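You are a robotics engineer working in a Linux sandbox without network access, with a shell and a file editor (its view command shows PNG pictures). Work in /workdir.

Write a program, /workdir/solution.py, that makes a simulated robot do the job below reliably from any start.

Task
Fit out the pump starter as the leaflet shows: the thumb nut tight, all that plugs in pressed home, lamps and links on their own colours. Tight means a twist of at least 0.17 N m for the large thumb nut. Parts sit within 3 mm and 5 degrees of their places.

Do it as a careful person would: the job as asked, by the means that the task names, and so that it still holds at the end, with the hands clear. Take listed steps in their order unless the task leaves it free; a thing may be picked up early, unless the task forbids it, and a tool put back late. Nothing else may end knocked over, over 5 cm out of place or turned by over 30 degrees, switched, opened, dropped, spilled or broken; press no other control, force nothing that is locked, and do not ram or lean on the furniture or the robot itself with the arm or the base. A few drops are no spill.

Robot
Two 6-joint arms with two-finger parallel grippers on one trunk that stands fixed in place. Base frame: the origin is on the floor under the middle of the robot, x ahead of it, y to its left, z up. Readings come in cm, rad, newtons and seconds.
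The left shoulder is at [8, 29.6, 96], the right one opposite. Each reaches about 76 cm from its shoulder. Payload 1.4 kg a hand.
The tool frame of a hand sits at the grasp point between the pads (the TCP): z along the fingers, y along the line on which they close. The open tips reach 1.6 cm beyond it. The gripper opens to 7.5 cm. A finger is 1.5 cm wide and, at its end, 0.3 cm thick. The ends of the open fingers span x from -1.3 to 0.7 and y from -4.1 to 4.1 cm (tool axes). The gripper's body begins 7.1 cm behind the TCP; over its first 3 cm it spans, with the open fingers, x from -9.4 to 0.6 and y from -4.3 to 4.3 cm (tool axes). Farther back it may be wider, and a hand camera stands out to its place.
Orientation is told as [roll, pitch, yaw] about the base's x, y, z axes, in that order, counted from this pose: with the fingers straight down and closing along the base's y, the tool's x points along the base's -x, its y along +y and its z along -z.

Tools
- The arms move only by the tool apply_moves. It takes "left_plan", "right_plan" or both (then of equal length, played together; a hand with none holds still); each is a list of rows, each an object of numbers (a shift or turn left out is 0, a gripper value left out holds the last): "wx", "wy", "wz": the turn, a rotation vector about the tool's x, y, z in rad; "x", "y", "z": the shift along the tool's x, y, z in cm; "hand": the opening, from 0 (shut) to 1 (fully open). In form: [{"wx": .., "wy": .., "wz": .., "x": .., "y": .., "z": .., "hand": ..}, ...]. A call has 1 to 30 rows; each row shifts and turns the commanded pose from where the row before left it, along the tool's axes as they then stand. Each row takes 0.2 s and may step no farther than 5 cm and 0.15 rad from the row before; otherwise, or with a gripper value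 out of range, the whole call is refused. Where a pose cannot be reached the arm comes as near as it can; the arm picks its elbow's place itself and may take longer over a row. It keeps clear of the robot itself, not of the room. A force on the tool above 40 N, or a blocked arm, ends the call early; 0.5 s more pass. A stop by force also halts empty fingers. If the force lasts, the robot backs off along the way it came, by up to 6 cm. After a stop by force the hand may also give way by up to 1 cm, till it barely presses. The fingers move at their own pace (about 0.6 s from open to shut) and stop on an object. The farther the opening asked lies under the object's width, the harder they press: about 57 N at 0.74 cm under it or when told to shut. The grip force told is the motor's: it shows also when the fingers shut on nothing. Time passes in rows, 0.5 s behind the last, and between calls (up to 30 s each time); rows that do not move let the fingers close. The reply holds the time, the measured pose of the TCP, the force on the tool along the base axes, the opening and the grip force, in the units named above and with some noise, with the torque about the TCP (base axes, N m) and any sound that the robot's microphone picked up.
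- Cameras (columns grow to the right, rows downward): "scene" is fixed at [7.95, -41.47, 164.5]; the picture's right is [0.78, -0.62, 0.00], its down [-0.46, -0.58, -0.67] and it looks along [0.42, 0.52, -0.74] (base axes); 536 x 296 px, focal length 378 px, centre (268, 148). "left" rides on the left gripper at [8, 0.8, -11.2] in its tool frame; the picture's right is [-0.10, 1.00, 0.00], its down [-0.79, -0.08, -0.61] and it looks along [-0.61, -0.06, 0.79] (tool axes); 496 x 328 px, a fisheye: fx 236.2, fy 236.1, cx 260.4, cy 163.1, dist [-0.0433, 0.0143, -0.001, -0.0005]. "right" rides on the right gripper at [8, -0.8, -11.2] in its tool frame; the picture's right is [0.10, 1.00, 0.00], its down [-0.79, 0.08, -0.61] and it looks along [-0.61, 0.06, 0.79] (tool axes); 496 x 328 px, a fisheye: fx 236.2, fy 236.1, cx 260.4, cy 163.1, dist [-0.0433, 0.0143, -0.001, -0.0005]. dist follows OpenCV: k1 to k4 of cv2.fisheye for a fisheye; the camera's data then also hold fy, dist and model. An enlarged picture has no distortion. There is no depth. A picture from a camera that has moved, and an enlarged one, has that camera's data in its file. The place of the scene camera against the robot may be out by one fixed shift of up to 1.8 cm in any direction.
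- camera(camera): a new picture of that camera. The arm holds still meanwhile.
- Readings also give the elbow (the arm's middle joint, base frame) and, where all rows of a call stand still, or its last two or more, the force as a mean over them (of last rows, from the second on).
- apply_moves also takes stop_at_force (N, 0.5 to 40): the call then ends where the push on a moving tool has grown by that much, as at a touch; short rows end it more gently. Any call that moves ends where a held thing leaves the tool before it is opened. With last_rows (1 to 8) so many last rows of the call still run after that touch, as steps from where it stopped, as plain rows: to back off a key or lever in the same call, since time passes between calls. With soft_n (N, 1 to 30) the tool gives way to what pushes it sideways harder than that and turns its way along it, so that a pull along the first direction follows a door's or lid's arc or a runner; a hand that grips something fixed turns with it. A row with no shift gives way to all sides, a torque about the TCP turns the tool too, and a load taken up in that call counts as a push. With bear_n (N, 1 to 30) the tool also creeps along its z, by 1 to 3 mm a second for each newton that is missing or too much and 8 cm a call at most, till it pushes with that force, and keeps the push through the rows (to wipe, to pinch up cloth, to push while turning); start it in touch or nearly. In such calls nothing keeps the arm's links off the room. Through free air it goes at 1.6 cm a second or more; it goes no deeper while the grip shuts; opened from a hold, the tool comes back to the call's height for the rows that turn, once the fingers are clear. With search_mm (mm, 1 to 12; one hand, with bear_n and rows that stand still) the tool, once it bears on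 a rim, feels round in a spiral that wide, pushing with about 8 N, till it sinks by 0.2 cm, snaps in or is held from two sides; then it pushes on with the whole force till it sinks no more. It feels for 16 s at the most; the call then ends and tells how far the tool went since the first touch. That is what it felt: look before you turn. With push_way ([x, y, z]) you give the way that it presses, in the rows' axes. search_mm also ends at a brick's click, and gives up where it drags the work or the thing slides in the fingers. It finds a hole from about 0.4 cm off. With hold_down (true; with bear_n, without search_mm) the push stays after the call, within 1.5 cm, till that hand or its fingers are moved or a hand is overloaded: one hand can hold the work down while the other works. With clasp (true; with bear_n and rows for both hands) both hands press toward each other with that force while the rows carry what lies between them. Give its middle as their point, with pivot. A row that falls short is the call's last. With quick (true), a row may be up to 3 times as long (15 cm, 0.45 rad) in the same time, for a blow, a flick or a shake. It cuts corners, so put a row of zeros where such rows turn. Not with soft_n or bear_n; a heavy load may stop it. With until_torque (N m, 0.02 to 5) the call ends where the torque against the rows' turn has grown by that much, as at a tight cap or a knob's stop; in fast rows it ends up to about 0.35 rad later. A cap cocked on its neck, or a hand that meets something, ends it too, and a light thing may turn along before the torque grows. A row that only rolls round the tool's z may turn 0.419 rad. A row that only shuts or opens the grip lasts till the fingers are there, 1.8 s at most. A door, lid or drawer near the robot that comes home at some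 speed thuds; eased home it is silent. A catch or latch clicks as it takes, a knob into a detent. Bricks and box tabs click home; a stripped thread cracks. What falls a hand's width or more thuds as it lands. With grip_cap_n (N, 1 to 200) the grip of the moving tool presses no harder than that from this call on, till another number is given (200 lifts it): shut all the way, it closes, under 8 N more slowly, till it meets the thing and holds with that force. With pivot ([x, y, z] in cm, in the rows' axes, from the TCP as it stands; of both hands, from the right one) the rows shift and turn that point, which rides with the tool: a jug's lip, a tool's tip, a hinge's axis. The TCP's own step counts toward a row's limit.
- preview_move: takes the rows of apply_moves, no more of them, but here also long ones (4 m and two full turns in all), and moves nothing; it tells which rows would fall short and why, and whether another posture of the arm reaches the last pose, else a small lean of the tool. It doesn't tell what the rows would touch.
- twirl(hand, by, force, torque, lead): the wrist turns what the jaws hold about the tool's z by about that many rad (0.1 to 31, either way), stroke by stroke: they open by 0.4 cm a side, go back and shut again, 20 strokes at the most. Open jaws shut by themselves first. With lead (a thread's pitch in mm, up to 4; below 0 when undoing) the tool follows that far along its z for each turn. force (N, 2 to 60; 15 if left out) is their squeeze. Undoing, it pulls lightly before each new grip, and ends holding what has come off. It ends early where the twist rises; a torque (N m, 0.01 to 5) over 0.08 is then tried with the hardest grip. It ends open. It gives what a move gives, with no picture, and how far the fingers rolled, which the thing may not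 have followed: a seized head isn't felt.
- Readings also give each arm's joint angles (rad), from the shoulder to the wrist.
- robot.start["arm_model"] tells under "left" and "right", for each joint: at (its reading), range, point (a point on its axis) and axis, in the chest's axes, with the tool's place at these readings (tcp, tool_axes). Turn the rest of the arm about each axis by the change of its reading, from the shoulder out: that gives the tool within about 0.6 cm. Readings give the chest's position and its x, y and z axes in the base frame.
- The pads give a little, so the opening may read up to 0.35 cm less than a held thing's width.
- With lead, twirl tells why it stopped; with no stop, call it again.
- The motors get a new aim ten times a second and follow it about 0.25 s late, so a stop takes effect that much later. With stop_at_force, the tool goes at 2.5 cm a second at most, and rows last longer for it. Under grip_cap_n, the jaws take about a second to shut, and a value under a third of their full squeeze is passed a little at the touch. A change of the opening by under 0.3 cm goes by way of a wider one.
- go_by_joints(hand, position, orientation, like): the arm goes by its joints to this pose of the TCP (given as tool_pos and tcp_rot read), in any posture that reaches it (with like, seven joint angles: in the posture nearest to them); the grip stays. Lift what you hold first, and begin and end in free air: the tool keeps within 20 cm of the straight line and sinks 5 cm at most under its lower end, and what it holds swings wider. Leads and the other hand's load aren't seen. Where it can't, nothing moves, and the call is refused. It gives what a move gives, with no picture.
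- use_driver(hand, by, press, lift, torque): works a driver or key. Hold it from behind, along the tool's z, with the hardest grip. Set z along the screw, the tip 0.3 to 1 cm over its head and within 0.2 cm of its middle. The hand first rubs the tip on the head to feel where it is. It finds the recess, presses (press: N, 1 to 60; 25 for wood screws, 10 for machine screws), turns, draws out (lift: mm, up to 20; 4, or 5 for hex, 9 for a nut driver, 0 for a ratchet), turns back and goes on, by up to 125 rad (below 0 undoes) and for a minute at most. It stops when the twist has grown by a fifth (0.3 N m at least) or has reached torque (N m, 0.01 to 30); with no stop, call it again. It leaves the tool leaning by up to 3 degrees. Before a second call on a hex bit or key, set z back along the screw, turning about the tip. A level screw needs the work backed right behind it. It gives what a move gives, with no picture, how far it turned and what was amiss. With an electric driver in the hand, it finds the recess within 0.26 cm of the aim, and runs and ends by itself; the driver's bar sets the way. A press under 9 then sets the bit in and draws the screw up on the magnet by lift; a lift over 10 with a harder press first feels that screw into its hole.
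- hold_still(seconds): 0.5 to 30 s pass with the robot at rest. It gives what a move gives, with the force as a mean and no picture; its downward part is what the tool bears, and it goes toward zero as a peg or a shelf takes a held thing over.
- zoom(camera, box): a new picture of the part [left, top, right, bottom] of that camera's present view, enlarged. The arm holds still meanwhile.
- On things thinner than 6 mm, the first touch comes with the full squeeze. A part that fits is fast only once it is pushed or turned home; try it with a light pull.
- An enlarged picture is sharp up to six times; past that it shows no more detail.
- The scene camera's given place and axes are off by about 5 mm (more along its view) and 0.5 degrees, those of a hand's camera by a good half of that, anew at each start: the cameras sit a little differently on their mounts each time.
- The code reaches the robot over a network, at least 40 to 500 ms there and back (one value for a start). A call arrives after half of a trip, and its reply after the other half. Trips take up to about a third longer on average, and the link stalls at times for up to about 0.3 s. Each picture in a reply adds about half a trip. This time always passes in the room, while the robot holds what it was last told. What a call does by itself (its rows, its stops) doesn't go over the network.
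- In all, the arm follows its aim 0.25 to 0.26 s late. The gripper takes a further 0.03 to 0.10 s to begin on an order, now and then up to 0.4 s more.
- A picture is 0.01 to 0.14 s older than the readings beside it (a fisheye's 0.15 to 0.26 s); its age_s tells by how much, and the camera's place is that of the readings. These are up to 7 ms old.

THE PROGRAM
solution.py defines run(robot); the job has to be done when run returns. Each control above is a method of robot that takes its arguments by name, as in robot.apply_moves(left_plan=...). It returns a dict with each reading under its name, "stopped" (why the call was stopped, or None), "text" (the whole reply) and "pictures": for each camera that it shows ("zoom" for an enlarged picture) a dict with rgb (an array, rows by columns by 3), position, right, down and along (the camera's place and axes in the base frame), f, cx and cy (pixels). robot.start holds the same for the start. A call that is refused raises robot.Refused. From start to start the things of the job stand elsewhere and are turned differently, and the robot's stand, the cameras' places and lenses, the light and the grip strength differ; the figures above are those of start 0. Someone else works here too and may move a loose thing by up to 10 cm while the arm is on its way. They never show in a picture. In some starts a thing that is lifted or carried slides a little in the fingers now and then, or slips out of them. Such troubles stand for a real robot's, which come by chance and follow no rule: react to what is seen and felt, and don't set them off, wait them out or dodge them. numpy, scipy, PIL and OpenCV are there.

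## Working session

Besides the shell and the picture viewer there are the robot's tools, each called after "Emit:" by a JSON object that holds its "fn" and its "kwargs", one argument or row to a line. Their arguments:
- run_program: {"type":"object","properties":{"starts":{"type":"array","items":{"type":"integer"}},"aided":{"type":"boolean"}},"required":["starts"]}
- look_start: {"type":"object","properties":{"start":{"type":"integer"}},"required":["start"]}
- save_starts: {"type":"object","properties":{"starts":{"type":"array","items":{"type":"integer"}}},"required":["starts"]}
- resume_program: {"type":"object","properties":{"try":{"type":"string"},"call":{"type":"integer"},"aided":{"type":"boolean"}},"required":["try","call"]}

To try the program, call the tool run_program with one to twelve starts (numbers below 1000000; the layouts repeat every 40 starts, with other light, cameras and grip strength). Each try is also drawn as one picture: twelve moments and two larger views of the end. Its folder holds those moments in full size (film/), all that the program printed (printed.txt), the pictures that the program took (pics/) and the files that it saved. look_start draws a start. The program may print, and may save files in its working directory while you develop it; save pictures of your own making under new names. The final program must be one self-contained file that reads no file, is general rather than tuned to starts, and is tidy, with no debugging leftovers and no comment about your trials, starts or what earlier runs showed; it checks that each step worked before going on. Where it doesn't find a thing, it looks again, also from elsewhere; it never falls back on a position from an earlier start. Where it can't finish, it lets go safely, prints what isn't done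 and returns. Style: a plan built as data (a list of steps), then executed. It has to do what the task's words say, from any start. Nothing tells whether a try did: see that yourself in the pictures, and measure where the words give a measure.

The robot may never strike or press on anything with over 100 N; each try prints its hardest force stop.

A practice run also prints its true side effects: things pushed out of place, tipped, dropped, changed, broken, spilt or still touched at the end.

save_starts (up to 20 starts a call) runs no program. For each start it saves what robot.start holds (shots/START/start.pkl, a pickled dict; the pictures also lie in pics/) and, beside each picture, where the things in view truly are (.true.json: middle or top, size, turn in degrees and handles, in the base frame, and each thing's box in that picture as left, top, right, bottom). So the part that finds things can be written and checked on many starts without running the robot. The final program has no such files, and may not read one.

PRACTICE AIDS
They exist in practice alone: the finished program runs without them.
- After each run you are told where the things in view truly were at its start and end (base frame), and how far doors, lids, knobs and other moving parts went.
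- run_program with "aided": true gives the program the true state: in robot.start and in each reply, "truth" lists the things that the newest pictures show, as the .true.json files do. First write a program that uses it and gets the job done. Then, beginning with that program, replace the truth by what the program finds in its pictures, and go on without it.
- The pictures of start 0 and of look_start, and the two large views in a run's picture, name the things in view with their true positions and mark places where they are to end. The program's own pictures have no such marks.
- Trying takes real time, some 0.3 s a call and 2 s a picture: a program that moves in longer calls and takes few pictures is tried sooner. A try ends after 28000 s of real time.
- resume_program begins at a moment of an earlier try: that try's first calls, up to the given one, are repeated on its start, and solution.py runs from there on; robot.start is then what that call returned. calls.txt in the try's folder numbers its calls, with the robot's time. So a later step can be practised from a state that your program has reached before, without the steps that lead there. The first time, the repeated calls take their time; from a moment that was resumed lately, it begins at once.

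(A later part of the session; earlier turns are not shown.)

```bash
cd /workdir && cat src/g_bench.py
```

```text
# ---------------------------------------------------------------- what is where

CELL = 0.2
GRID_ORIGIN = np.array([5.0, -60.0])
GRID_SHAPE = (500, 600)
GOOD_FIT = 0.5
SHAKY, STEADY = 8 * DEG, 18 * DEG
LOOKOUTS = [("left", 34, 20, 0), ("right", 34, -10, 0), ("left", 38, 26, 15), ("right", 40, -16, -5),
            ("left", 40, 12, -12), ("right", 38, -4, 15), ("left", 30, 16, 0), ("right", 30, -14, -15)]


def cells_of(points):
    cells = ((points[..., :2] - GRID_ORIGIN) / CELL + 0.5).astype(np.int32)
    return np.clip(cells[..., 0], 0, GRID_SHAPE[0] - 1), np.clip(cells[..., 1], 0, GRID_SHAPE[1] - 1)


def disc(radius):
    size = 2 * round(radius / CELL) + 1
    return cv2.getStructuringElement(cv2.MORPH_ELLIPSE, (size, size))


def opened(cells, radius):
    """The cells without their specks and slivers."""
    return cv2.morphologyEx(cells.astype(np.uint8), cv2.MORPH_OPEN, disc(radius))


def levelled(frame, like):
    """The frame set down the way that `like` rests, keeping its own place and heading."""
    change = frame[:3, :3] @ like[:3, :3].T
    heading = math.atan2(change[1, 0] - change[0, 1], change[0, 0] + change[1, 1])
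    return pose(turn([0, 0, heading]) @ like[:3, :3], np.r_[frame[:2, 3], like[2, 3]])


def points_of(body, frame):
    return carry(frame, np.concatenate([solid.points for solid in body.solids]))


def ball_of(body, frame, margin):
    """The middle of a body at this pose, and a radius that takes it in with a margin."""
    points = points_of(body, frame)
    middle = (points.min(0) + points.max(0)) / 2
    return middle, norm(points - middle, axis=1).max() + margin


def half_turns(thing):
    """The half turns about x, y and z that leave the outline of the thing's largest solid as it is."""
    centre = pose(place=max(thing.body.solids, key=lambda solid: solid.radius).centre)
    return [centre @ pose(turn(math.pi * axis)) @ inv(centre) for axis in np.eye(3)]


def usual_way(thing, frame):
    """The rest looks the same both ways round, the strap both ways up; this turn makes their poses the usual ones."""
    if thing.name == "strap rest" and frame[0, 0] < 0:
        return half_turns(thing)[2]
    return half_turns(thing)[1] if thing.name == "strap" and frame[2, 2] < 0 else np.eye(4)


def improved(best, rivals, margin):
    """The best guess so far, unless one of its rivals scores higher by this margin."""
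    rival = max(rivals, key=lambda guess: guess.score, default=best)
    return rival if rival.score > best.score + margin else best


def is_carried(thing):
    return thing.holder is not None and (isinstance(thing.holder, Hand) or is_carried(thing.holder))


class Bench:
    """The things on the table as last seen, and the ways of seeing them."""

    def __init__(self, robot):
        self.things = make_kit()
        self.board = self.things["board"]
        self.hands = {side: Hand(robot, side) for side in ("left", "right")}
        self.table_votes = np.full(GRID_SHAPE, -1, np.float32)
        self.ground = np.zeros(GRID_SHAPE, np.float32)
        self.shunned = []

    @property
    def level(self):
        return self.board.local[2, 3]

    def riders(self, thing):
        return [other for other in self.things.values() if other.holder is thing]

    def assembly(self, thing):
        return joined(thing.body, *(moved(rider.body, rider.local) for rider in self.riders(thing)))

    def known(self, without=None):
        """The things whose places are known, less one of them and what lies on that."""
        return [thing for thing in self.things.values()
                if thing.pose is not None and (without is None or without not in (thing, thing.holder))]

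    def terrain(self, *without, extra=()):
        standing = [thing for thing in self.known() if thing not in without and not is_carried(thing)]
        return Terrain(self.ground, standing + list(extra), self.shunned)

    def nearest_base(self, part, frame):
        """The board, block or rest that is nearest to being under the part at this pose."""
        spot = np.r_[frame[:2, 3], self.level + 0.65]
        return min((thing for thing in self.known(part) if thing.is_base and thing.holder is None),
                   key=lambda base: base.body.solids[0].gap(carry(inv(base.pose), spot)))

    def lodge(self, part, frame):
        """Notes that a part lies at this pose: flat on the table, or else on the nearest base."""
        flat = any(norm(frame[2, 2:] - raised(rest, self.level)[2, 2:]) < 0.05 for rest in resting_poses(part, SHAKY))
        frame = frame @ usual_way(part, frame)
        part.holder = None if flat else self.nearest_base(part, frame)
        part.local = frame if flat else inv(part.holder.pose) @ frame

    def lose(self, part):
        """Notes that a part may now lie anywhere, and any way up."""
        if part.pose is not None:
            part.lost_at, part.last_rest = part.pose, part.last_rest if is_carried(part) else part.pose
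        part.holder = part.local = None
        part.astray, part.set_down = True, spins(part.folds)

    def surroundings(self, hand, without):
        """Whatever else the hand's camera may see, with poses in the camera frame."""
        cam_room = inv(hand.camera)
        return [(thing.body, cam_room @ thing.pose) for thing in self.known(without)] + hand.gripper_view()

    def fit(self, hand, picture, thing, guess, shift, angle, strides=COARSE):
        """Fits a thing, with all that is on it, near a pose in the room; the doubts count along the room's axes."""
        doubt = doubt_about(pose(guess[:3, :3].T), shift, angle)
        return fit_surely(picture, self.assembly(thing), inv(hand.camera) @ guess, doubt,
                          self.surroundings(hand, thing), strides)

    def accept(self, hand, thing, fit, like, expected=False):
        """Places a thing that rests like the given pose, and learns from it where the hand truly is."""
        seen = levelled(hand.camera @ fit.pose, like)
        change = difference(seen, like)
        expected = expected and norm(change[:2]) < 2.5 and abs(change[5]) < 6 * DEG
        shift, yaw = (5.0, 1.0) if not expected else (0.0, 0.0) if thing is self.board else (0.5, 3 * DEG)
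        doubt = 4 * fit.doubt + doubt_about(pose(seen[:3, :3].T), [shift, shift, 0.03], [0.1 * DEG, 0.1 * DEG, yaw])
        lever = adjoint(hand.mount @ fit.pose)
        hand.errors.learn(hand.read, (like if expected else seen) @ inv(hand.mount @ fit.pose), lever @ doubt @ lever.T)
        if shift:
            thing.local = levelled(hand.camera @ fit.pose, like)

    def track(self, hand, picture, thing, shift=0.6, angle=2 * DEG):
        """Measures a thing that stands about where it was; tells whether it is there."""
        for strides in (COARSE, (16, 12, 8) + COARSE):
            shifts, angles = [shift, shift, 0.6 * shift], [angle, angle, 2 * angle]
            fit = self.fit(hand, picture, thing, thing.local, shifts, angles, strides)
            LOG("track", hand.side, thing.name, round(fit.quality, 2), fit.count, difference(thing.local, hand.camera @ fit.pose))  # DEV
            SHOW([picture], self.assembly(thing), fit, self.surroundings(hand, thing), thing.name)  # DEV
            if fit.quality > GOOD_FIT and fit.count > 12:
                self.accept(hand, thing, fit, thing.local, True)
                return True
            shift *= 2
        return False

    def prominence(self, hand, picture, thing):
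        """How many samples of a thing's edges should show in the picture; none if most of it is out of sight."""
        body, frame = self.assembly(thing), inv(hand.camera) @ thing.pose
        count = len(visible_edges(picture, body, frame, self.surroundings(hand, thing)).points)
        whole = len(body_edges(body, inv(frame)[:3, 3], 7.0 / picture.f).points)
        return count if count > 20 and count > min(0.6 * whole, 0.15 * whole + 90) else 0

    def review(self, hand, picture):
        """Measures again all that should show in the picture, and looks for what is not where it was."""
        placed = [thing for thing in self.things.values() if thing.holder is None and thing.local is not None]
        for count, thing in sorted(((self.prominence(hand, picture, t), t) for t in placed), key=lambda item: -item[0]):
            if count and not self.track(hand, picture, thing) and thing is not self.board:
                thing.local = None
        for thing in self.missing():
            (self.search_astray if thing.astray else self.search)(hand, picture, thing)

    def missing(self):
        return [thing for thing in self.things.values() if thing.holder is None and thing.local is None]

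    def search(self, hand, picture, thing):
        """Looks for an upright thing anywhere on the table in one picture; tells whether it was found."""
        body = self.assembly(thing)
        hidden = covered(picture, self.surroundings(hand, thing), 0.15)
        rests = yaws(1 if thing.is_round else int(18 + 3.5 * radius_of(body)))
        unsure = not hand.errors.sightings
        levels = [self.level] if self.board.local is not None else hand.arm.base[2] - np.arange(13, 32, 6)
        guesses = [guess for level in levels
                   for guess in search_ground(picture, hand.camera, body, rests, lambda _: level, hidden, hidden)]
        guesses = distinct(sorted(guesses, key=lambda guess: -guess.score), 4,
                           lambda one, other: near(one.pose, other.pose, 1.5, 0.5))
        shift, angle = (2.5, 5 * DEG) if unsure else ([1, 1, 0.3], np.array([0.7, 0.7, 8]) * DEG)
        fits = [(self.fit(hand, picture, thing, guess, shift, angle, (4, 3, 2, 2, 1, 1)), score, guess)
                for score, guess in guesses]
        LOG("search", hand.side, thing.name, [(round(float(s), 2), round(float(f.quality), 2), f.count, g[:3, 3].round(1).tolist()) for f, s, g in fits])  # DEV
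        fits = [entry for entry in fits if entry[0].quality > GOOD_FIT and entry[0].count > 8]
        if not fits:
            return False
        fit, _, guess = max(fits, key=lambda entry: entry[0].quality + entry[1])
        fit, guess = fit._replace(pose=fit.pose @ usual_way(thing, guess)), guess @ usual_way(thing, guess)
        SHOW([picture], body, fit, self.surroundings(hand, thing), thing.name)  # DEV
        if self.board.local is None:
            seen = hand.pose @ hand.mount @ fit.pose
            tilt = turn_vector(levelled(seen, guess)[:3, :3] @ seen[:3, :3].T)
            seen = offset_by(hand.pose, np.r_[0, 0, 0, tilt]) @ hand.mount @ fit.pose
            guess = raised(guess, seen[2, 3] - guess[2, 3])
            thing.local = levelled(seen, guess)
        if thing is self.board and unsure:
            lever = adjoint(hand.mount @ fit.pose)
            hand.errors.learn(hand.read, thing.local @ inv(hand.mount @ fit.pose), 4 * lever @ fit.doubt @ lever.T)
        else:
            self.accept(hand, thing, fit, guess)
        return True

    def look_alikes(self, hand, part):
        """The solids of other things that have the part's colours, with poses in the camera frame."""
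        tints = colours_of(part.body) | {YELLOW for colour in colours_of(part.body) if colour == BRASS}
        return [(Body([solid for solid in thing.body.solids if solid.colour in tints]), inv(hand.camera) @ thing.pose)
                for thing in self.known(part)]

    def likely_poses(self, hand, picture, part):
        """The poses within reach, best first, in which the part seems to lie on the table or on other things."""
        others, tops = self.surroundings(hand, part), self.terrain(part).layers[..., 1]
        hidden = covered(picture, self.look_alikes(hand, part) + hand.gripper_view(), 0.15)
        rests = lying_poses(part, SHAKY, int(12 + 4 * radius_of(part.body)))
        found = search_ground(picture, hand.camera, part.body, rests, lambda places: tops[cells_of(places)],
                              hidden, covered(picture, others, 0.15))
        shoulders = np.array([other.arm.base for other in self.hands.values()])
        return [frame for _, frame in sorted(found, key=lambda guess: -guess.score)
                if frame[2, 3] < self.level + 9 and norm(frame[:3, 3] - shoulders, axis=1).min() < 80]

    def unsoundness(self, part, terrain, points):
        """By how much a part with these points would hang in the air, or sink into the ground or another thing."""
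        cells, middle = cells_of(points), points.mean(0)
        inside = min(solid.gap(carry(inv(thing.pose), middle))
                     for thing in self.known(part) for solid in thing.body.solids)
        hanging, sunk = (points[:, 2] - terrain.layers[cells][:, 2]).min(), (self.ground[cells] - points[:, 2]).max()
        return np.clip(max(hanging - 0.15, sunk, -10 * (inside + 0.3)), 0, 2)

    def identify(self, hand, part, guess):
        """Takes a close-up of a guessed pose; returns the score and pose of the posture that fits best there."""
        middle, radius = ball_of(part.body, guess, 2.5)
        picture, terrain, outline = hand.look_at(middle, radius), self.terrain(part), skin(part.body, 0.8)
        twins = covered(picture, self.look_alikes(hand, part), 0.1)

        def scored(fit, seen):
            LOG("astray", part.name, round(fit.quality, 2), fit.count, round(self.unsoundness(part, terrain, carry(seen, outline)), 1), seen[:3, 3].round(1), seen[:3, 2].round(1), seen[2, :3].round(1))  # DEV
            score = fit.quality + 0.08 * math.log(fit.count / 50 + 0.01)
            score -= 0.15 * self.unsoundness(part, terrain, carry(seen, outline))
            pixels = picture.pixels(carry(fit.pose, outline))
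            score -= 0.4 * (~picture.shows(pixels)).mean() + 0.6 * max(sample(twins, pixels[None]).mean() - 0.5, 0)
            if part.is_printed:
                score += 0.2 * (print_bias(picture, fit.pose, radius_of(part.body)) - 0.3)
            return Guess(score * (fit.count > 17), seen)

        def tried(frame):
            fit = self.fit(hand, picture, part, frame, 0.5, 10 * DEG)
            free = scored(fit, hand.camera @ fit.pose)
            if not near(free.pose, levelled(free.pose, frame), 1.0, 15 * DEG):
                return free
            fit = self.fit(hand, picture, part, levelled(free.pose, frame), [0.4, 0.4, 0.15], np.array([1, 1, 5]) * DEG)
            return improved(scored(fit, levelled(hand.camera @ fit.pose, frame)), [free], 0.04)

        def alike(one, other):
            return same_posture(part, one, other) and one[:3, 2] @ other[:3, 2] > 0.7 and near(one, other, 2.0, 4)

        best = tried(guess)
        if best.score < 0.8:
            close = [frame for frame in self.likely_poses(hand, picture, part)
                     if norm(frame[:3, 3] - middle) < radius + 2]
            best = improved(best, map(tried, distinct(close, 10, alike)), 0.06)
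            best = improved(best, [tried(best.pose)], 0.03)
        best = improved(best, [tried(best.pose @ flip) for flip in half_turns(part)[:1 if part.folds > 1 else 3]], 0.03)
        SHOW([picture], self.assembly(part), Fit(inv(hand.camera) @ best.pose, 0, 0, 0), self.surroundings(hand, part), "astray")  # DEV
        LOG("identified", part.name, best.score, best.pose[:3, 3].round(1), best.pose[:3, 2].round(2))  # DEV
        return best

    def recheck(self, hand, part):
        """Makes sure of the place and posture of a part that may have toppled; tells whether it is there."""
        found = self.identify(hand, part, part.pose)
        if found.score > GOOD_FIT:
            self.lodge(part, found.pose)
        return found.score > GOOD_FIT

    def search_astray(self, hand, picture, part):
        """Looks for a part in any posture, with a close-up of each likely place, favouring where it was lost."""
        guesses = distinct(self.likely_poses(hand, picture, part), 3, lambda one, other: near(one, other, 3.5, 4))
        guesses += [guess for guess in (part.last_rest, self.board.pose @ part.seat) if guess is not None]
        best = Guess(0.52, None)
        for guess in guesses:
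            if best.score < 0.75 and picture.shows(picture.pixels(carry(inv(hand.camera), guess[:3, 3]))):
                score, found = self.identify(hand, part, guess)
                away = 8 if part.lost_at is None else min(norm((found - part.lost_at)[:2, 3]), 15)
                best = improved(best, [Guess(score - 0.01 * away, found)], 0)
        if best.pose is not None:
            self.lodge(part, best.pose)

    def balance(self, hand, picture):
        """Sets the hand's colour gains by the table, which fills most of the upper part of a lookout's picture."""
        rgb = picture.smooth[:picture.size[1] // 2:3, ::3].reshape(-1, 3)
        features = colour_features(rgb) * [1, 1, 0.25]
        middle = np.median(features, 0)
        for _ in range(4):
            alike = norm(features - middle, axis=1) < 0.08
            middle = np.median(features[alike], 0) if alike.any() else middle
        hand.gain = TABLE_RGB / np.median(rgb[alike] if alike.any() else rgb, 0)
        picture.set_gain(hand.gain)

    def map_table(self, hand, picture):
        """Notes which cells show as table top or as known things, and which as something else."""
        grid = np.stack(np.meshgrid(*map(np.arange, GRID_SHAPE), indexing="ij"), -1) * CELL + GRID_ORIGIN
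        pixels = picture.pixels(carry(inv(hand.camera), np.dstack([grid, np.full(GRID_SHAPE, self.level)])))
        things = [(thing.body, inv(hand.camera) @ thing.pose) for thing in self.known()]
        votes = sample(np.maximum(picture.material(TABLE, 2.0), covered(picture, things, 0.2)), pixels)
        self.table_votes = np.maximum(self.table_votes, np.where(picture.shows(pixels), votes, -1))
        self.ground = self.level + self.strange_heights()

    def table_area(self):
        """The cells inside the outline of all that was seen as table top."""
        bare = opened(self.table_votes > 0.5, 1.0)
        outline = max(cv2.findContours(bare, cv2.RETR_EXTERNAL, cv2.CHAIN_APPROX_SIMPLE)[0], key=cv2.contourArea)
        return cv2.fillConvexPoly(np.zeros_like(bare), cv2.convexHull(outline), 1)

    def strange_heights(self):
        """How high unknown things may stand: as heaps on the table, as walls past its far and side edges."""
        strange, table = (self.table_votes >= 0) & (self.table_votes < 0.5), self.table_area()
        heaps = 2 * CELL * cv2.distanceTransform(opened(strange & (table > 0), 2.0), cv2.DIST_L2, 3)
        open_side = np.maximum.accumulate(cv2.dilate(table, disc(1.0))[::-1])[::-1]
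        return np.maximum(np.minimum(heaps, 20), 80 * opened(strange & (open_side == 0), 1.5))

    def take_stock(self, hand):
        """From a lookout: measures the board and whatever else is in view."""
        picture = hand.look(np.array([0, -0.18, 1.0]), 120)
        if not hand.errors.sightings:
            self.balance(hand, picture)
            if not self.search(hand, picture, self.board):
                return
        self.review(hand, picture)
        self.map_table(hand, picture)
```

```bash
cd /workdir && cat src/i_job.py
```

```text
# ---------------------------------------------------------------- handling the parts

LOOKOUT_HEIGHT, LOOKOUT_PITCH = 12.0, 22 * DEG
GIVE = 0.045
ATTEMPTS, LOOK_AFRESH = 12, (5, 9)
NUT_OPENING, LIGHT_GRIP, FIRST_STROKE, MOST_STROKES = 4.2, 20, 9, 45
FREE_TWIST, SAFE_TWIST = 0.1, 0.25
SLIDING_FORCE, SLIDING_DRAG = 4, 0.5
NEAR_MISSES = [(0, 0), (-0.17, 0), (0.17, 0), (0, 0), (-0.1, 0.13), (0.1, -0.13), (-0.32, 0), (0.32, 0),
               (-0.1, -0.13), (0.1, 0.13)]


def top_of(thing):
    return points_of(thing.body, thing.pose)[:, 2].max()


def grip_doubt(part, shift, angle):
    """The covariance of a held part that may have slid by so much between the pads."""
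    return doubt_about(inv(part.local), shift * np.array([1, 0.2, 1]), angle * np.array([0.1, 1, 0.1]))


class Fitter(Bench):
    """Takes the parts from where they lie to where they belong."""

    def __init__(self, robot):
        super().__init__(robot)
        self.unfound = frozenset()
        self.mishaps = (Trouble, robot.Refused, ValueError, cv2.error)

    def travel(self, hand, target):
        """Takes the hand to a pose by a free way, with the other one parked."""
        for other in self.hands.values():
            if other is not hand and not other.parked:
                self.park(other)
        self.go(hand, target)

    def go(self, hand, target):
        held = self.riders(hand)
        loads = [carry(part.local, skin(self.assembly(part), 0.8)) for part in held]
        probes = np.concatenate([PROBES] + [np.c_[load, np.tile([1, 0, 0], (len(load), 1))] for load in loads])
        if hand.follow(find_path(hand, self.terrain(), target, probes, any(map(self.riders, held)))):
            raise Trouble("the hand was stopped on its way")

    def park(self, hand):
        self.go(hand, pose(tool_rotation(0, 12 * DEG), hand.arm.base + [21, 0, 5]))
        hand.parked = True

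    def survey(self, part=None, least=0):
        """Visits lookouts, at least so many, until this part and whatever has newly gone missing are found."""
        for count, (side, x, y, yaw) in enumerate(LOOKOUTS):
            if count >= least and set(self.missing()) <= self.unfound and (part is None or part.pose is not None):
                return
            hand = self.hands[side]
            self.travel(hand, pose(tool_rotation(yaw * DEG, LOOKOUT_PITCH), (x, y, hand.arm.base[2] + LOOKOUT_HEIGHT)))
            if hand.mount is hand.told_mount:
                hand.find_mount()
            self.take_stock(hand)
        self.unfound = frozenset(self.missing())
        if self.board.pose is None:
            raise Trouble("the board is nowhere to be seen")
        if part is not None and part.pose is None:
            self.lose(part)
            raise Trouble("it is nowhere to be seen")

    def bare_places(self, part, rests, count):
        """For each way of resting, the best few poses on the table before the board that have room for the part."""
        middle = carry(self.board.pose, (-12, 0, 0))
        grid = np.stack(np.meshgrid(np.arange(-9, 5, 1.0), np.arange(-24, 25, 1.0), [0]), -1).reshape(-1, 3) + middle
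        bare = (self.terrain(part).layers[..., 0] < self.level + 0.1) & (self.table_area() > 0)
        room, places = cv2.distanceTransform(bare.astype(np.uint8), cv2.DIST_L2, 3) * CELL, []
        for rest in rests:
            rooms, spots = room[cells_of(grid[:, None] + carry(rest, skin(part.body, 1.5)))].min(1), []
            for index in np.argsort(0.15 * norm(grid - middle, axis=1) - np.minimum(rooms, 5)):
                if len(spots) < count and rooms[index] > 1 and all(norm(grid[index] - spot) > 5 for spot in spots):
                    spots.append(grid[index])
            places += [upright(*spot) @ rest for spot in spots]
        return places

    def stopovers(self, part):
        """Stops at which the part may be left for a moment: squarely on bare table, or across two empty sockets."""
        def risk(place):
            return 0 if any(same_posture(part, place, rest) for rest in resting_poses(part, STEADY)) else 3

        if part.is_base:
            return []
        square = [rest for rest in lying_poses(part, SHAKY if part.is_plug else STEADY, 8) if is_square(part, rest)]
        places = self.bare_places(part, square, 1 if is_long(part) else 3)
        empty = [other.seat[:3, 3] for other in self.things.values()
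                 if is_long(part) and isinstance(other, Part) and other.is_plug and not other.home]
        places += [self.board.pose @ upright(*(a + b) / 2, math.atan2(a[0] - b[0], b[1] - a[1]))
                   for a, b in itertools.permutations(empty, 2) if b[1] > a[1] and norm(a - b) < 5.5]
        return [Stop(place, 0.0, risk(place)) for place in places]

    def route(self, part, goals=None):
        """The planner of the part's way to one of the goals, or else to its seat."""
        goals = goals or [Stop(self.board.pose @ part.seat, part.travel, 0.0, True)]
        return Route(part, self.hands.values(), self.terrain(part), goals, self.stopovers(part))

    def measure(self, hand, picture, part, shift, angle):
        """Fits a part that lies about where it did; returns the quality, the pose, and whether it has been upset."""
        room, others = pose(part.pose[:3, :3].T), self.surroundings(hand, part)
        doubt, wider = doubt_about(room, shift, angle), [(doubt_about(room, 0.55, 12 * DEG), 0.7, 0.15)]
        fit, upset = fit_warily(picture, part.body, inv(hand.camera) @ part.pose, doubt, wider, others)
        LOG("measure", part.name, round(fit.quality, 2), fit.count, upset, difference(part.pose, hand.camera @ fit.pose))  # DEV
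        SHOW([picture], part.body, fit, others, part.name)  # DEV
        seen = hand.camera @ fit.pose
        return fit.quality, seen if upset else levelled(seen, raised(part.pose, seen[2, 3] - part.pose[2, 3])), upset

    def locate(self, hand, picture, part):
        """Measures a part that rests on another thing; tells whether it is there, or gives None if it may be hidden."""
        if not self.prominence(hand, picture, part):
            return None
        quality, seen, upset = self.measure(hand, picture, part, [0.3, 0.3, 0.1], np.array([1, 1, 5]) * DEG)
        if quality > GOOD_FIT:
            part.local = inv(part.holder.pose) @ (seen if upset else levelled(seen, part.pose))
        return bool(quality > GOOD_FIT)

    def pinpoint(self, hand, part):
        """Measures the part from close above, together with what it lies on."""
        picture = hand.look_round(part, 4.0)
        found = self.track(hand, picture, part.holder or part)
        located = self.locate(hand, picture, part) if part.holder else None
        if not (found if located is None else located):
            raise Trouble("it is not where it was")

    def holds(self, part):
        return abs(part.holder.width - part.held_width) < 0.5

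    def feel_grip(self, part):
        if not self.holds(part):
            raise Trouble("it has slipped from its hold")

    def inspect_grip(self, part, picture=None):
        """Measures how the part sits between the fingers, closely if need be; tells by how much it has slid.

        The fingers shade the part and mirror in it, so its tints do not count here.
        """
        self.feel_grip(part)
        hand, before, body = part.holder, part.local, self.assembly(part)
        guess, others = inv(hand.mount) @ before, self.surroundings(hand, part)
        doubt, fit, slid = part.doubt + grip_doubt(part, 0.02, 0.3 * DEG), None, False
        if picture:
            picture.least_tint = 0
            fit = fit_surely(picture, body, guess, doubt, others, FINE)
        if not fit or fit.quality < 0.72:
            picture = hand.look_round(part, 0.8)
            picture.least_tint = 0
            down = np.r_[before[:3, :3].T @ (hand.pose[2, :3] * [1, 0, 1]), 0, 0, 0]
            sagged = 0.6 ** 2 * np.outer(down, down) + grip_doubt(part, 0.06, 2 * DEG)
            wider = [(sagged, 0.88, 0.1), (sagged + grip_doubt(part, 0.35, 14 * DEG), 0.62, 0.17)]
            fit, slid = fit_warily(picture, body, guess, doubt, wider, others, FINE)
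        LOG("grip", part.name, round(fit.quality, 2), fit.count, slid, difference(before, hand.mount @ fit.pose))  # DEV
        SHOW([picture], body, fit, others, "grip")  # DEV
        if fit.quality > 0.45:
            part.local = hand.mount @ fit.pose
            part.doubt = fit.doubt + slid * grip_doubt(part, 0.1, 2 * DEG)
        change = difference(before, part.local)
        return norm(change[:3]) + 2 * norm(change[3:])

    def sight(self, part, closely=False):
        """Measures the held part against what lies under it; tells by how much it has slid in the fingers."""
        self.feel_grip(part)
        hand, base = part.holder, self.nearest_base(part, part.pose)
        picture = hand.look_round(part, 5.5)
        if not self.track(hand, picture, base):
            self.track(hand, hand.look_round(base, 0), base, 1.5)
        return self.inspect_grip(part, None if closely else picture)

    def examine(self, hand, view, part):
        """Looks at the part and all that is round it from this pose; returns the picture."""
        self.travel(hand, view)
        hand.open_to(FULL_OPENING)
        picture = hand.look_round(part, 11.0)
        self.review(hand, picture)
        if part.pose is None:
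            return picture
        if not self.recheck(hand, part) if part.astray else part.holder and self.locate(hand, picture, part) is False:
            self.lose(part)
            self.search_astray(hand, picture, part)
        return picture

    def visit(self, part):
        """Takes a good look at a strayed part, and at whether it has knocked others over."""
        middle, hands = ball_of(part.body, part.pose, 0)[0], list(self.hands.values())
        views = np.array([backed(pose(tool_rotation(yaw * DEG, pitch * DEG), middle), away)
                          for yaw in range(-60, 61, 20) for pitch in (5, 20, 35, 50) for away in (8, 11)])
        costs = np.array([stance_costs(hand, self.terrain(), views, [np.full(len(views), FULL_OPENING + 2)], 1, 1)
                          for hand in hands])
        if costs.min() < np.inf:
            side, best = np.unravel_index(costs.argmin(), costs.shape)
            picture = self.examine(hands[side], views[best], part)
            for other in self.known(part):
                loose = other.holder and not other.home and norm(other.pose[:2, 3] - middle[:2]) < 9
                if loose and self.locate(hands[side], picture, other) is False:
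                    self.lose(other)
            self.survey(part)

    def approach(self, part, goals):
        """Brings a hand over the part, planning anew until the plan agrees with what the hand sees there."""
        route = move = planned = None
        for count in range(6):
            self.survey(part)
            if count < 2 or not near(part.pose, planned, 1.0, 8 * DEG):
                route, planned = self.route(part, goals), part.pose
                move = route.taking()
                LOG("taking", part.name, move.cost, move.hand.side, len(route.stops), route.margin, six_of(part.pose @ move.stance))  # DEV
            hand, tool = move.hand, part.pose @ move.stance
            view = within_reach(hand, raised(tool, top_of(part) + 5.5 - tool[2, 3]))
            if count and near(hand.pose, view, 3.5, 25 * DEG):
                return route, move
            self.examine(hand, view, part)
        raise Trouble("it does not stay in one place")

    def take(self, part, move):
        hand = move.hand

        def stance(height):
            return backed(part.pose @ move.stance, height)

        if part.origin is None:
            part.origin = part.pose
        hand.open_to(min(move.opening + 0.25, FULL_OPENING))
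        hover = max(top_of(part) + 2.2 - stance(0)[2, 3], 1.2)
        hand.settle(stance(hover), 0.3, 0.7, 2 * DEG)
        self.pinpoint(hand, part)
        hand.settle(stance(hover), 0.25, 0.7, 2 * DEG)
        hand.move(stance(0.9), 0.7)
        hand.settle(stance(0.5), 0.25, 0.5, 2 * DEG)
        self.pinpoint(hand, part)
        hand.settle(stance(0), 0.1, 0.1, 1 * DEG)
        LOG("settled", difference(stance(0), hand.pose))  # DEV
        if not near(hand.pose, stance(0), 0.45, 5 * DEG):
            raise Trouble("the fingers do not get round it")
        start = hand.pose
        hand.open_to(0)
        LOG("closed", hand.width, move.width, hand.reply[hand.side + "_grip_force"], difference(start, hand.pose))  # DEV
        if abs(hand.width - move.width + 0.1) > 0.5:
            raise Trouble("the fingers did not close on it")
        part.last_rest, part.held_width, part.snapped = part.pose, hand.width, False
        part.holder, part.local = hand, inv(start) @ part.last_rest @ move.swivel
        loose = 3 if is_long(part) else 1
        part.doubt = doubt_about(inv(part.local), 0.08 * loose, 0.7 * DEG * loose)
        if part.astray:
            part.doubt += grip_doubt(part, 0.25, 5 * DEG)
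        hand.swing(0.15, 0.01)
        for _ in range(2):
            if hand.pose[2, 3] < start[2, 3] + 1.5:
                hand.move(raised(start, 3.0), 0.4)
        LOG("lifted", difference(start, hand.pose))  # DEV
        if hand.pose[2, 3] < start[2, 3] + 0.5 and self.holds(part):
            hand.move(start)
            self.release(part, part.last_rest)
            raise Trouble("it does not come away")
        self.inspect_grip(part)

    def bring(self, part, choose):
        """Carries the held part to just above the stop chosen for it; returns that stop and the part's pose there.

        It chooses anew if the part has slid on the way, or the arm proves more strained there than was thought.
        """
        hand = part.holder
        for _ in range(3):
            stop, place = choose()
            tool = raised(place, stop.lift + 2) @ inv(part.local)
            bearable = strain(hand, tool[None])[0] + 1
            self.travel(hand, tool)
            if self.sight(part) < 0.3 and strain(hand, tool[None])[0] < bearable:
                break
        return stop, place

    def lower(self, part, place, height):
        """Lines the part up over its place and lowers it to this height; returns the aim's lead in free air."""
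        hand = part.holder

        def entry(above):
            return upright(*(-above * hand.shoulder_way())) @ raised(place, height) @ inv(part.local)

        hand.settle(entry(0.6), 0.15, 0.25, 1.5 * DEG)
        self.sight(part, True)
        hand.settle(entry(0.3), 0.07, 0.15, 0.8 * DEG)
        LOG("lined up", difference(entry(0.3), hand.pose))  # DEV
        error = difference(entry(0.3), hand.pose)
        if norm(error[:2]) > 0.6 or error[2] > 0.8 or norm(error[3:]) > 5 * DEG:
            raise Trouble("the arm cannot line it up")
        lead = difference(hand.read, hand.aim)
        hand.swing(place[2, 3] + height - 0.12 - part.pose[2, 3], 0.007)
        LOG("lowered", difference(place, part.pose))  # DEV
< truncated lines 288-384 >
...t places:
            raise Trouble("the table has no room for it")
        place = self.deliver(part, [Stop(place, 0.0, cost_of(place), True) for place in places])
        self.lay(part, place)
        if not near(part.pose, place, 1.2, math.pi if part.is_round else 12 * DEG):
            raise Trouble("it does not stand where it should")

    def plan_slide(self, part, shifts, cost_of):
        """Of the shifts for which the table is free, the one with the least cost, and how to make it.

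        The rest is pressed between its ribs; other parts are pressed behind their middle, lest they tip.
        """
        before, beside, outline = self.terrain(), self.terrain(part, *self.riders(part)), skin(part.body, 0.5)
        top = np.r_[ball_of(part.body, part.pose, 0)[0][:2], top_of(part)]
        spots, lag = (carry(part.pose, BETWEEN_RIBS), 0.0) if part.is_base else ([top], 0.5)
        slides = [Slide(np.inf, None, None, None)]
        for shift, hand in itertools.product(shifts, self.hands.values()):
            way = carry(part.pose, outline)[:, :2] + np.linspace(0.3, 1, 8)[:, None, None] * shift
            crowded = beside.layers[cells_of(way)].max((0, 1)) > carry(part.pose, outline)[:, 2].min() + 0.4
            if not crowded[0]:
                slide = best_slide(hand, before, beside, spots, lag, shift)
                further = 0.7 * crowded.sum() + cost_of(upright(*shift) @ part.pose)
                slides.append(slide._replace(cost=slide.cost + further))
        return min(slides, key=lambda slide: slide.cost)

    def slide(self, part, shifts, cost_of):
        """Draws a low part over the table under the shut fingertips, if they can get at it."""
        cost, hand, tool, shift = self.plan_slide(part, shifts, cost_of)
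        if cost == np.inf:
            return
        LOG("slide", part.name, cost, hand.side, shift, six_of(tool), tool[:3, 2])  # DEV
        stance = inv(part.pose) @ tool
        self.travel(hand, within_reach(hand, raised(backed(tool, 2.5), 2.5)))
        hand.open_to(0, LIGHT_GRIP)
        for back, leeway in ((2.5, 0.5), (0.8, 0.2), (0.0, 0.08)):
            self.pinpoint(hand, part)
            hover = upright(*-0.3 * hand.shoulder_way()) @ backed(part.pose @ stance, back)
            hand.settle(hover, leeway, 0.2, 1.5 * DEG)
        lead, tool = difference(hand.read, hand.aim), part.pose @ stance
        LOG("hover", difference(tool, hand.pose))  # DEV
        hand.swing(tool[2, 3] - 0.15 - hand.pose[2, 3], 0.007)
        for count, step in enumerate([tool] * 3 + between(tool, upright(*shift) @ tool, 0.5, 1), 1):
            press, drag = np.clip([count / 3, count / 3 - 1], 0, 1)
            if hand.pose[2, 3] > tool[2, 3] - 0.8:
                hand.wring([step], lead, SLIDING_FORCE * np.r_[drag * SLIDING_DRAG * unit(shift), -press])
            LOG("slid", difference(tool, hand.pose), hand.force)  # DEV
        part.origin = part.pose if part.origin is None else part.origin
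        self.lodge(part, upright(*0.85 * (hand.pose - tool)[:2, 3]) @ part.pose)
        hand.ease(lead)
        hand.rise(3.0)
        hand.open_to(FULL_OPENING)
        picture = hand.look_round(part, 8.0)
        if part.astray or not part.is_base:
            self.lose(part)
        part.local = None
        self.review(hand, picture)

    def make_way(self, part, hopeless):
        """Sets aside a loose part that makes this one much harder to take; slides one whose grasps are hopeless."""
        def cost(*without):
            route = Route(part, self.hands.values(), self.terrain(part, *without), [], spare=part.astray)
            return route.cost_from(part.pose, route.grasps.costs)

        hindered = 0 if is_carried(part) or self.is_over_seat(part, part.travel + 0.2) else cost()
        for other in self.known(part):
            if hindered > 5 and other.holder is None and not other.is_base and cost(other) < hindered - 2:
                LOG("make way", part.name, other.name, hindered, cost(other))  # DEV
                places = self.bare_places(other, lying_poses(other, STEADY, 4) if other.astray else yaws(1), 6)
                return self.relocate(other, places, lambda place: 0.1 * max(25 - norm((place - part.pose)[:2, 3]), 0))
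        shoulders = np.array([hand.arm.base[:2] for hand in self.hands.values()])
        for _ in range(3):
            if hindered >= hopeless and (part.astray or part.holder is None) and top_of(part) < self.level + 5:
                self.slide(part, ring_of(0, 0, 5, 24), lambda place: norm(shoulders - place[:2, 3], axis=1).min())
                self.survey(part)
                hindered = cost()

    def is_over_seat(self, part, height):
        """Tells whether the part lies on the board in line with its seat, and no higher above it than this."""
        if part.holder is not self.board:
            return False
        error = inv(part.seat) @ part.local
        turned = abs(math.remainder(math.atan2(error[1, 0], error[0, 0]), 2 * math.pi / part.folds))
        return norm(error[:2, 3]) < 0.3 and error[2, 3] < height and max(turned, norm(error[:2, 2])) < 7 * DEG

    def confirm(self, hand, part, height):
        """Measures the part in its seat, from a second place if in doubt; raises Trouble if it is not seated."""
        expected = part.local
        for last in (False, True):
            part.local = expected
            picture = hand.look_round(part, 4.0)
            self.track(hand, picture, self.board)
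            quality, seen, _ = self.measure(hand, picture, part, [0.1, 0.1, 0.3], 2 * DEG)
            part.local = inv(self.board.pose) @ seen
            LOG("confirm", part.name, quality, six_of(inv(part.seat) @ part.local))  # DEV
            if quality > 0.4 and self.is_over_seat(part, height):
                return
            if not last:
                hand.rise(3.0)
        if quality <= 0.4:
            self.lose(part)
        raise Trouble("it does not sit in its place")

    def set_in(self, part, forces, deep_enough):
        if not self.is_over_seat(part, 0.25) or part.is_plug and not part.snapped:
            self.insert(part, self.deliver(part), forces, deep_enough)
            hand = part.holder
            self.release(part, self.board.pose @ part.seat)
            self.confirm(hand, part, 0.25)
        part.local, part.home = part.seat, True

    def stand(self, part):
        """Sets a capacitor down in its cup."""
        self.set_in(part, (1.5, 3, 5, 7.5, 10), 0.5)

    def cover(self, part):
        """Lays the strap over the studs."""
        self.set_in(part, (1.5, 3, 5, 7.5), 0.8)

    def plug(self, part):
        """Presses a part into its socket till it snaps home."""
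        self.set_in(part, (2, 4, 8, 12, 16, 20, 25, 30), 0.4)

    def fetch(self, rest):
        """Brings the rest before the board, unless a hand can take the strap from there straight to the studs."""
        strap = self.things["strap"]
        route = self.route(strap)
        onward = route.onward()
        onward[onward > onward.min() + 2] = np.inf

        def cost_of(place):
            route.terrain = self.terrain(strap, rest, extra=[Thing(rest.name, rest.body, None, place)])
            return min(route.cost_from(place @ strap.local, onward), 20)

        if strap.holder is rest and (is_carried(rest) or cost_of(rest.pose) > 10):
            self.relocate(rest, self.bare_places(rest, yaws(18), 3), cost_of)
        elif is_carried(rest):
            self.put_back(rest)

    def put_back(self, rest):
        """Returns the rest to where it stood, or close by if that is much easier to reach; slides it the last bit."""
        terrain, outline = self.terrain(rest), skin(rest.body, 0.8)

        def cost_of(place):
            crowded = (terrain.layers[cells_of(carry(place, outline))].max(0) > self.level + 0.3).sum()
            away = norm((place - rest.origin)[:2, 3])
            return 0.4 * away + 8 * (away > 3) + crowded ** 2

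        def is_back(shift):
            return rest.origin is None or rest.pose is not None and near(rest.pose, rest.origin, shift, 20 * DEG)

        if is_carried(rest) or not is_back(3.5):
            shifts = [(0, 0), *(shift for radius in (1.2, 2.5, 4.0, 5.5) for shift in ring_of(0, 0, radius, 8))]
            self.relocate(rest, [upright(*shift) @ rest.origin for shift in shifts], cost_of)
        if not is_back(3.8):
            self.slide(rest, (rest.origin - rest.pose)[:2, 3] * [[0.35], [0.5], [0.65]], cost_of)
        if not is_back(4.3):
            raise Trouble("it is not back in its place")

    def start_thread(self, nut):
        """Sets the nut on its stud and gives it its first turn."""
        place = self.deliver(nut, [Stop(self.board.pose @ nut.seat, nut.travel, 0.0, True, FIRST_STROKE)])
        lead = self.insert(nut, place, (1.5, 3, 5), nut.travel - 0.17)
        hand, place = nut.holder, raised(place, difference(place, nut.pose)[2])
        hand.wring([place @ inv(spin) @ inv(nut.local) for spin in yaws(ROUND)[:FIRST_STROKE]], lead, -4 * UP)
        hand.ease(lead)
        self.release(nut, place)

    def gauge(self, hand, nut):
        """Measures how high the nut stands on its stud."""
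        self.confirm(hand, nut, nut.travel + 0.2)
        height = nut.local[2, 3] - nut.seat[2, 3]
        nut.local = raised(nut.seat, height)
        return height

    def screw(self, nut):
        """Runs the nut down its thread stroke by stroke, till the twist shows that it is tight."""
        if not self.is_over_seat(nut, nut.travel + 0.2):
            self.start_thread(nut)
            CHECK(self, "threaded")  # DEV
        seat, terrain = self.board.pose @ nut.seat, self.terrain(nut)
        _, hand, grasp, places = min((best_stroke(hand, terrain, seat, grasps_of(nut)) for hand in self.hands.values()),
                                     key=lambda stroke: stroke.cost)
        LOG("strokes", hand.side, len(places), six_of(grasp))  # DEV

        def tools(rise=0.0):
            return raised(places, nut.local[2, 3] - nut.seat[2, 3] + rise) @ grasp

        hand.open_to(NUT_OPENING)
        self.travel(hand, tools(2.0)[0])
        heights, twists = [], []
        for count in range(MOST_STROKES):
            if count % 3 == 0:
                hand.settle(tools()[0], 0.25, 0.3, 2 * DEG)
                heights.append(self.gauge(hand, nut))
            hand.settle(tools()[0], 0.15, 0.2, 2 * DEG)
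            if not near(hand.pose, tools()[0], 0.6, 6 * DEG):
                raise Trouble("the fingers do not get round it")
            lead = difference(hand.read, hand.aim)
            hand.open_to(0, 200 if count > 5 else LIGHT_GRIP)
            if abs(hand.width - nut.pinches[0].width) > 0.4:
                raise Trouble("the fingers did not close on it")
            not_caught = len(heights) > 3 and heights[-1] > max(heights[0] - 0.08, 0.4)
            twists += [hand.wring(third, lead, -4 * not_caught * UP) for third in np.split(tools()[1:], 3)]
            LOG("stroke", count, hand.width, hand.reply[hand.side + "_grip_force"], twists[-3:])  # DEV
            hand.open_to(NUT_OPENING)
            if min(twists[-2:]) - min(np.median(twists), FREE_TWIST) > SAFE_TWIST:
                hand.ease(lead)
                hand.rise(3.0)
                if self.gauge(hand, nut) > 0.2:
                    raise Trouble("it sticks on its thread")
                nut.home = True
                return
            hand.follow([tools(0.7)[-1], tools(0.8)[len(places) // 2], tools(0.6)[0]])
        raise Trouble("it does not get tight")

    def shed(self, part):
        """Lets go of the held part just above bare table, however it sits in the fingers."""
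        hand, points, tools = part.holder, points_of(part.body, part.local), []
        for rotation in (hand.pose[:3, :3], tool_rotation(0, 15 * DEG)):
            depth = -(points @ rotation[2]).min() if self.holds(part) else norm(points, axis=1).max()
            tools += [pose(rotation, place[:3, 3] + (max(depth, FINGER_END) + 0.4) * UP)
                      for place in self.bare_places(part, [pose(rotation @ part.local[:3, :3])], 3)]
        if not tools:
            raise Trouble("the table has no room for it")
        tool = tools[np.argmin(strain(hand, np.array(tools)))]
        self.travel(hand, raised(tool, 2.0))
        hand.settle(tool, 0.5, 0.3, 5 * DEG)
        hand.open_to(FULL_OPENING)
        self.lose(part)
        hand.rise(8.0)

    def put_down(self, part):
        """Lays the held part somewhere safe, or sheds it if that fails."""
        with contextlib.suppress(Trouble):
            self.feel_grip(part)
            self.lay(part, self.bring(part, self.route(part).parking)[1])
        if is_carried(part):
            self.shed(part)

    def recover(self, keep):
        """After a mishap: frees and lifts the hand at work, which may keep this part; looks for what got away."""
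        for hand in self.hands.values():
            if hand.parked or hand.pose[2, 3] > hand.arm.base[2] + 6 and not self.riders(hand):
                continue
            hand.rest()
            self.shunned.append(hand.pose)
            for part in self.riders(hand) if hand.width < 0.25 else ():
                self.lose(part)
            if not self.riders(hand):
                hand.open_to(hand.width + 1.5)
            hand.rise(4.0)
            for part in self.riders(hand):
                if part is not keep or not self.holds(part):
                    self.put_down(part)
            if set(self.missing()) - self.unfound and not self.riders(hand):
                hand.open_to(FULL_OPENING)
                self.review(hand, hand.look_at(np.r_[hand.pose[:2, 3], self.level], 14.0))

    def carry_out(self, step):
        """Does one step of the plan, with a few fresh starts if need be; every other one begins with a new grasp."""
        part, self.shunned = self.things[step.part], []
        for attempt in range(ATTEMPTS):
            try:
                if attempt:
                    self.recover(keep=part if attempt % 2 else None)
                if attempt in LOOK_AFRESH and not is_carried(part) and (part.astray or part.holder is None):
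                    part.holder = part.local = None
                self.survey(part, least=4 if attempt in LOOK_AFRESH or self.board.pose is None else 0)
                if part.astray and not is_carried(part) and not self.is_over_seat(part, part.travel + 0.2):
                    self.visit(part)
                self.make_way(part, np.inf if attempt < 3 else 9)
                return step.action(self, part)
            except self.mishaps as trouble:
                print(f"{part.name}: {trouble}")
                LOG("" if isinstance(trouble, Trouble) else traceback.format_exc())  # DEV
                LOG("TROUBLE", part.name, trouble)  # DEV
                CHECK(self, "trouble")  # DEV
        self.recover(keep=None)
        raise Trouble(f"the {part.name} could not be fitted")
```

```bash
cd /workdir && grep -n "def make_relay" -A22 src/c_kit.py; grep -n "def print_bias" -B1 -A22 src/d_vision.py; grep -n "is_printed" src/*.py; cat src/j_run.py
```

```text
122:def make_relay(name, y, tray, slot):
123-    label = Mark(np.array([[-1.08, -1.11, 1.18], [-1.08, 1.11, 1.18], [-1.08, 1.11, 2.81], [-1.08, -1.11, 2.81]]),
124-                 -AHEAD, WHITE)
125-    body = Body([block(0, 0, 2.2, 2.8, 0, 0.7, BLACK, 0.08), block(0, 0, 2.16, 2.73, 0.45, 3.52, ORANGE, 0.25),
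126-                 *pins([(x, y) for x in (-0.55, 0.55) for y in (-0.8, 0.8)], 0.14)], [label])
127-    pinches = [Pinch((0, 0, 2.3), axis, width, (0.9,)) for axis, width in ((LEFT, 2.73), (AHEAD, 2.16))]
128-    return Part(name, body, upright(-1.6, y, SOCKET_TOP), PIN_LENGTH, pinches, 1,
129-                tray, upright(-4.2, slot, TRAY_TOP))
130-
131-
132-def make_lamp(name, colour, y, tray, slot):
133-    dome = lathe(0, 0, [(0.77, 0.8), (0.77, 2.0), (0.665, 2.43), (0.43, 2.575)], colour)
134-    body = Body([drum(0, 0, 0.9, 0, 0.8, SHINY, 0.05), dome, *pins([(0, 0)], 0.4)])
135-    return Part(name, body, upright(-2.19, y, SOCKET_TOP), PIN_LENGTH,
136-                [Pinch((0, 0, 1.65), LEFT, 1.54, (0.35, 0.5, 0.65))], ROUND, tray, upright(3.0, slot, TRAY_TOP))
137-
138-
139-def make_link(name, colour, y, tray, slot):
140-    body = Body([block(0, 0, 1.18, 3.0, 0, 1.2, colour, 0.14), block(0, 0, 1.14, 2.17, 1.1, 2.41, colour, 0.18),
141-                 *pins([(0, -0.95), (0, 0.95)], 0.2)])
142-    pinches = [Pinch((0, 0, 1.6), AHEAD, 1.16, (0.6, 0.8)), Pinch((0, 0, 0.85), LEFT, 3.0, (0.15, 0.3, 0.45), 0.3)]
143-    return Part(name, body, upright(-5.9, y, SOCKET_TOP), PIN_LENGTH, pinches, 2,
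144-                tray, upright(-3.0, slot, TRAY_TOP))
282-
283:def print_bias(picture, frame, radius):
284-    """For a can at this pose in the camera frame: 1 if only its upper half shows print, -1 if only its lower half."""
285-    eye = inv(frame)[:3, 3]
286-    angles = math.atan2(eye[1], eye[0]) + np.linspace(-1.1, 1.1, 24)
287-    side = np.c_[np.cos(angles), np.sin(angles), 0 * angles] * radius + np.linspace(0.3 * UP, 6.3 * UP, 41)[:, None]
288-    shades = np.sqrt(sample(picture.smooth, picture.pixels(carry(frame, side))).mean(2))
289-    lower, upper = np.maximum(np.abs(np.diff(shades, axis=0)) - 0.5, 0).reshape(2, -1).mean(1)
290-    return (upper - lower) / (upper + lower + 0.05)
291-
292-
293-def colours_of(body):
294-    return {piece.colour for piece in [*body.solids, *body.marks] if piece.colour >= 0}
295-
296-
297-def radius_of(body):
298-    return max(norm(solid.points[:, :2], axis=1).max() for solid in body.solids)
299-
300-
301-def polar_places(closest, farthest, step):
302-    """Frames spread over a ring about the origin, each with its x pointing outward."""
303-    ranges = np.arange(closest, farthest, step)
304-    turns = [np.arange(-math.pi, math.pi, step / r) for r in ranges]
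305-    ranges, turns = np.repeat(ranges, [len(t) for t in turns]), np.concatenate(turns)
src/c_kit.py:42:    is_base = is_printed = False
src/c_kit.py:71:    capacitor.is_printed = True
src/g_bench.py:244:            if part.is_printed:
# ---------------------------------------------------------------- the plan

Step = namedtuple("Step", "action part")
PLAN = [
    Step(Fitter.stand, "run capacitor"),
    Step(Fitter.stand, "start capacitor"),
    Step(Fitter.fetch, "strap rest"),
    Step(Fitter.cover, "strap"),
    Step(Fitter.screw, "thumb nut"),
    Step(Fitter.put_back, "strap rest"),
    Step(Fitter.plug, "first fuse carrier"),
    Step(Fitter.plug, "second fuse carrier"),
    Step(Fitter.plug, "first relay"),
    Step(Fitter.plug, "second relay"),
    Step(Fitter.plug, "green lamp"),
    Step(Fitter.plug, "yellow lamp"),
    Step(Fitter.plug, "red lamp"),
    Step(Fitter.plug, "blue link"),
    Step(Fitter.plug, "yellow link"),
    Step(Fitter.plug, "red link"),
]


def run(robot):
    fitter, to_do = Fitter(robot), list(PLAN)
    try:
        while to_do:
            fitter.carry_out(to_do[0])
            to_do.pop(0)
            CHECK(fitter, "done")  # DEV
    except fitter.mishaps as trouble:
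        print(f"Giving up ({trouble}). Not done: " + ", ".join(step.part for step in to_do))
    for hand in fitter.hands.values():
        with contextlib.suppress(*fitter.mishaps):
            fitter.park(hand)
```

```bash
cd /workdir && sed -n 286,386p src/i_job.py
```

```text
        hand.swing(place[2, 3] + height - 0.12 - part.pose[2, 3], 0.007)
        LOG("lowered", difference(place, part.pose))  # DEV
        return lead

    def press(self, part, place, lead, force):
        """Presses the part down along the line to its place; returns how far aside and how high it still is."""
        self.feel_grip(part)
        hand = part.holder
        base = offset_by(hand.reading_for(raised(place, part.pose[2, 3] - place[2, 3]) @ inv(part.local)), lead)
        hand.bear(base, (hand.read @ part.local)[:3, 3], -force * UP)
        LOG("press", force, difference(place, part.pose), hand.force, hand.reply[hand.side + "_torque"])  # DEV
        error = difference(place, part.pose)
        return norm(error[:2]), error[2]

    def release(self, part, frame):
        """Lets go of the part, which then lies at this pose, and lifts the hand clear of it."""
        hand = part.holder
        hand.open_to(hand.width + 1.2)
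        self.lodge(part, frame)
        start = hand.pose
        hand.swing(0.15, 0.01)
        hand.move(backed(start, 1.3), 0.6)
        hand.move(backed(start, max(top_of(part) + 3.5 - start[2, 3], 2.0)), 0.6)

    def lay(self, part, place):
        """Sets the held part down at this pose, and looks how it has come to lie."""
        hand, lead = part.holder, self.lower(part, place, 0.05)
        self.press(part, place, lead, 2)
        hand.ease(lead)
        self.release(part, levelled(part.pose, place))
        if not self.recheck(hand, part):
            raise Trouble("it does not lie where it was left")

    def push(self, part, place, lead, forces, deep_enough):
        """Presses the part ever harder while it finds its way in, till it snaps home or sticks; then eases off."""
        hand = part.holder
        snaps = hand.snaps
        for force in forces:
            aside, height = self.press(part, place, lead, force)
            blocked = height > part.travel - 0.35 and (aside > 0.45 or force > 7 and height > part.travel - 0.15)
            if blocked or aside > 0.9 or height + GIVE * force < deep_enough - 0.35 or hand.snaps > snaps:
                break
        hand.ease(lead)
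        part.snapped = hand.snaps > snaps

    def regrip(self, part, frame):
        """Lets the part stand free at this pose for a moment, so that it straightens, and holds it again."""
        hand = part.holder
        hand.open_to(hand.width + 0.8)
        hand.rest()
        hand.open_to(0)
        part.local = inv(hand.pose) @ frame
        part.doubt = doubt_about(inv(part.local), 0.15, 1.5 * DEG)

    def insert(self, part, place, forces, deep_enough):
        """Sets the held part into its seat; returns the aim's lead.

        After a miss it tries beside the place, mostly along the line of sight, where the camera judges worst.
        """
        hand = part.holder
        sight = unit((hand.camera - place)[:3, 3] * [1, 1, 0])
        for along, across in NEAR_MISSES:
            aim = pose(place=along * sight + across * np.cross(UP, sight)) @ place
            lead = self.lower(part, aim, part.travel - 0.05)
            self.push(part, aim, lead, forces, deep_enough)
            self.sight(part)
            error = difference(place, part.pose)
            LOG("at", error, part.snapped)  # DEV
            inside = error[2] < deep_enough and norm(error[:2]) < 0.9
            if inside and part.is_plug and not part.snapped:
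                self.regrip(part, raised(place, 0.2))
                self.push(part, place, lead, forces, deep_enough)
                LOG("regripped", part.snapped)  # DEV
            if part.snapped if part.is_plug else inside:
                return lead
            part.doubt = part.doubt + grip_doubt(part, 0.1, 2 * DEG)
            hand.swing(0.2, 0.01)
            hand.move(raised(hand.pose, max(part.travel + 0.6 - error[2], 0.2)), 0.4)
        raise Trouble("it does not go into its place")

    def deliver(self, part, goals=None):
        """Takes the part, by way of stopovers if need be, to just above a goal or its seat; returns its pose there."""
        for _ in range(6):
            if is_carried(part):
                route = self.route(part, goals)
            else:
                route, move = self.approach(part, goals)
                self.take(part, move)
                CHECK(self, "held")  # DEV
            stop, place = self.bring(part, route.placing)
            if stop.is_goal:
                return place
            self.lay(part, place)
            CHECK(self, "laid")  # DEV
        raise Trouble("no grasp leads to its place")

    def relocate(self, part, places, cost_of):
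        """Sets the part down at the one of these poses for which the move and the given cost are least."""
        if not places:
            raise Trouble("the table has no room for it")
        place = self.deliver(part, [Stop(place, 0.0, cost_of(place), True) for place in places])
```

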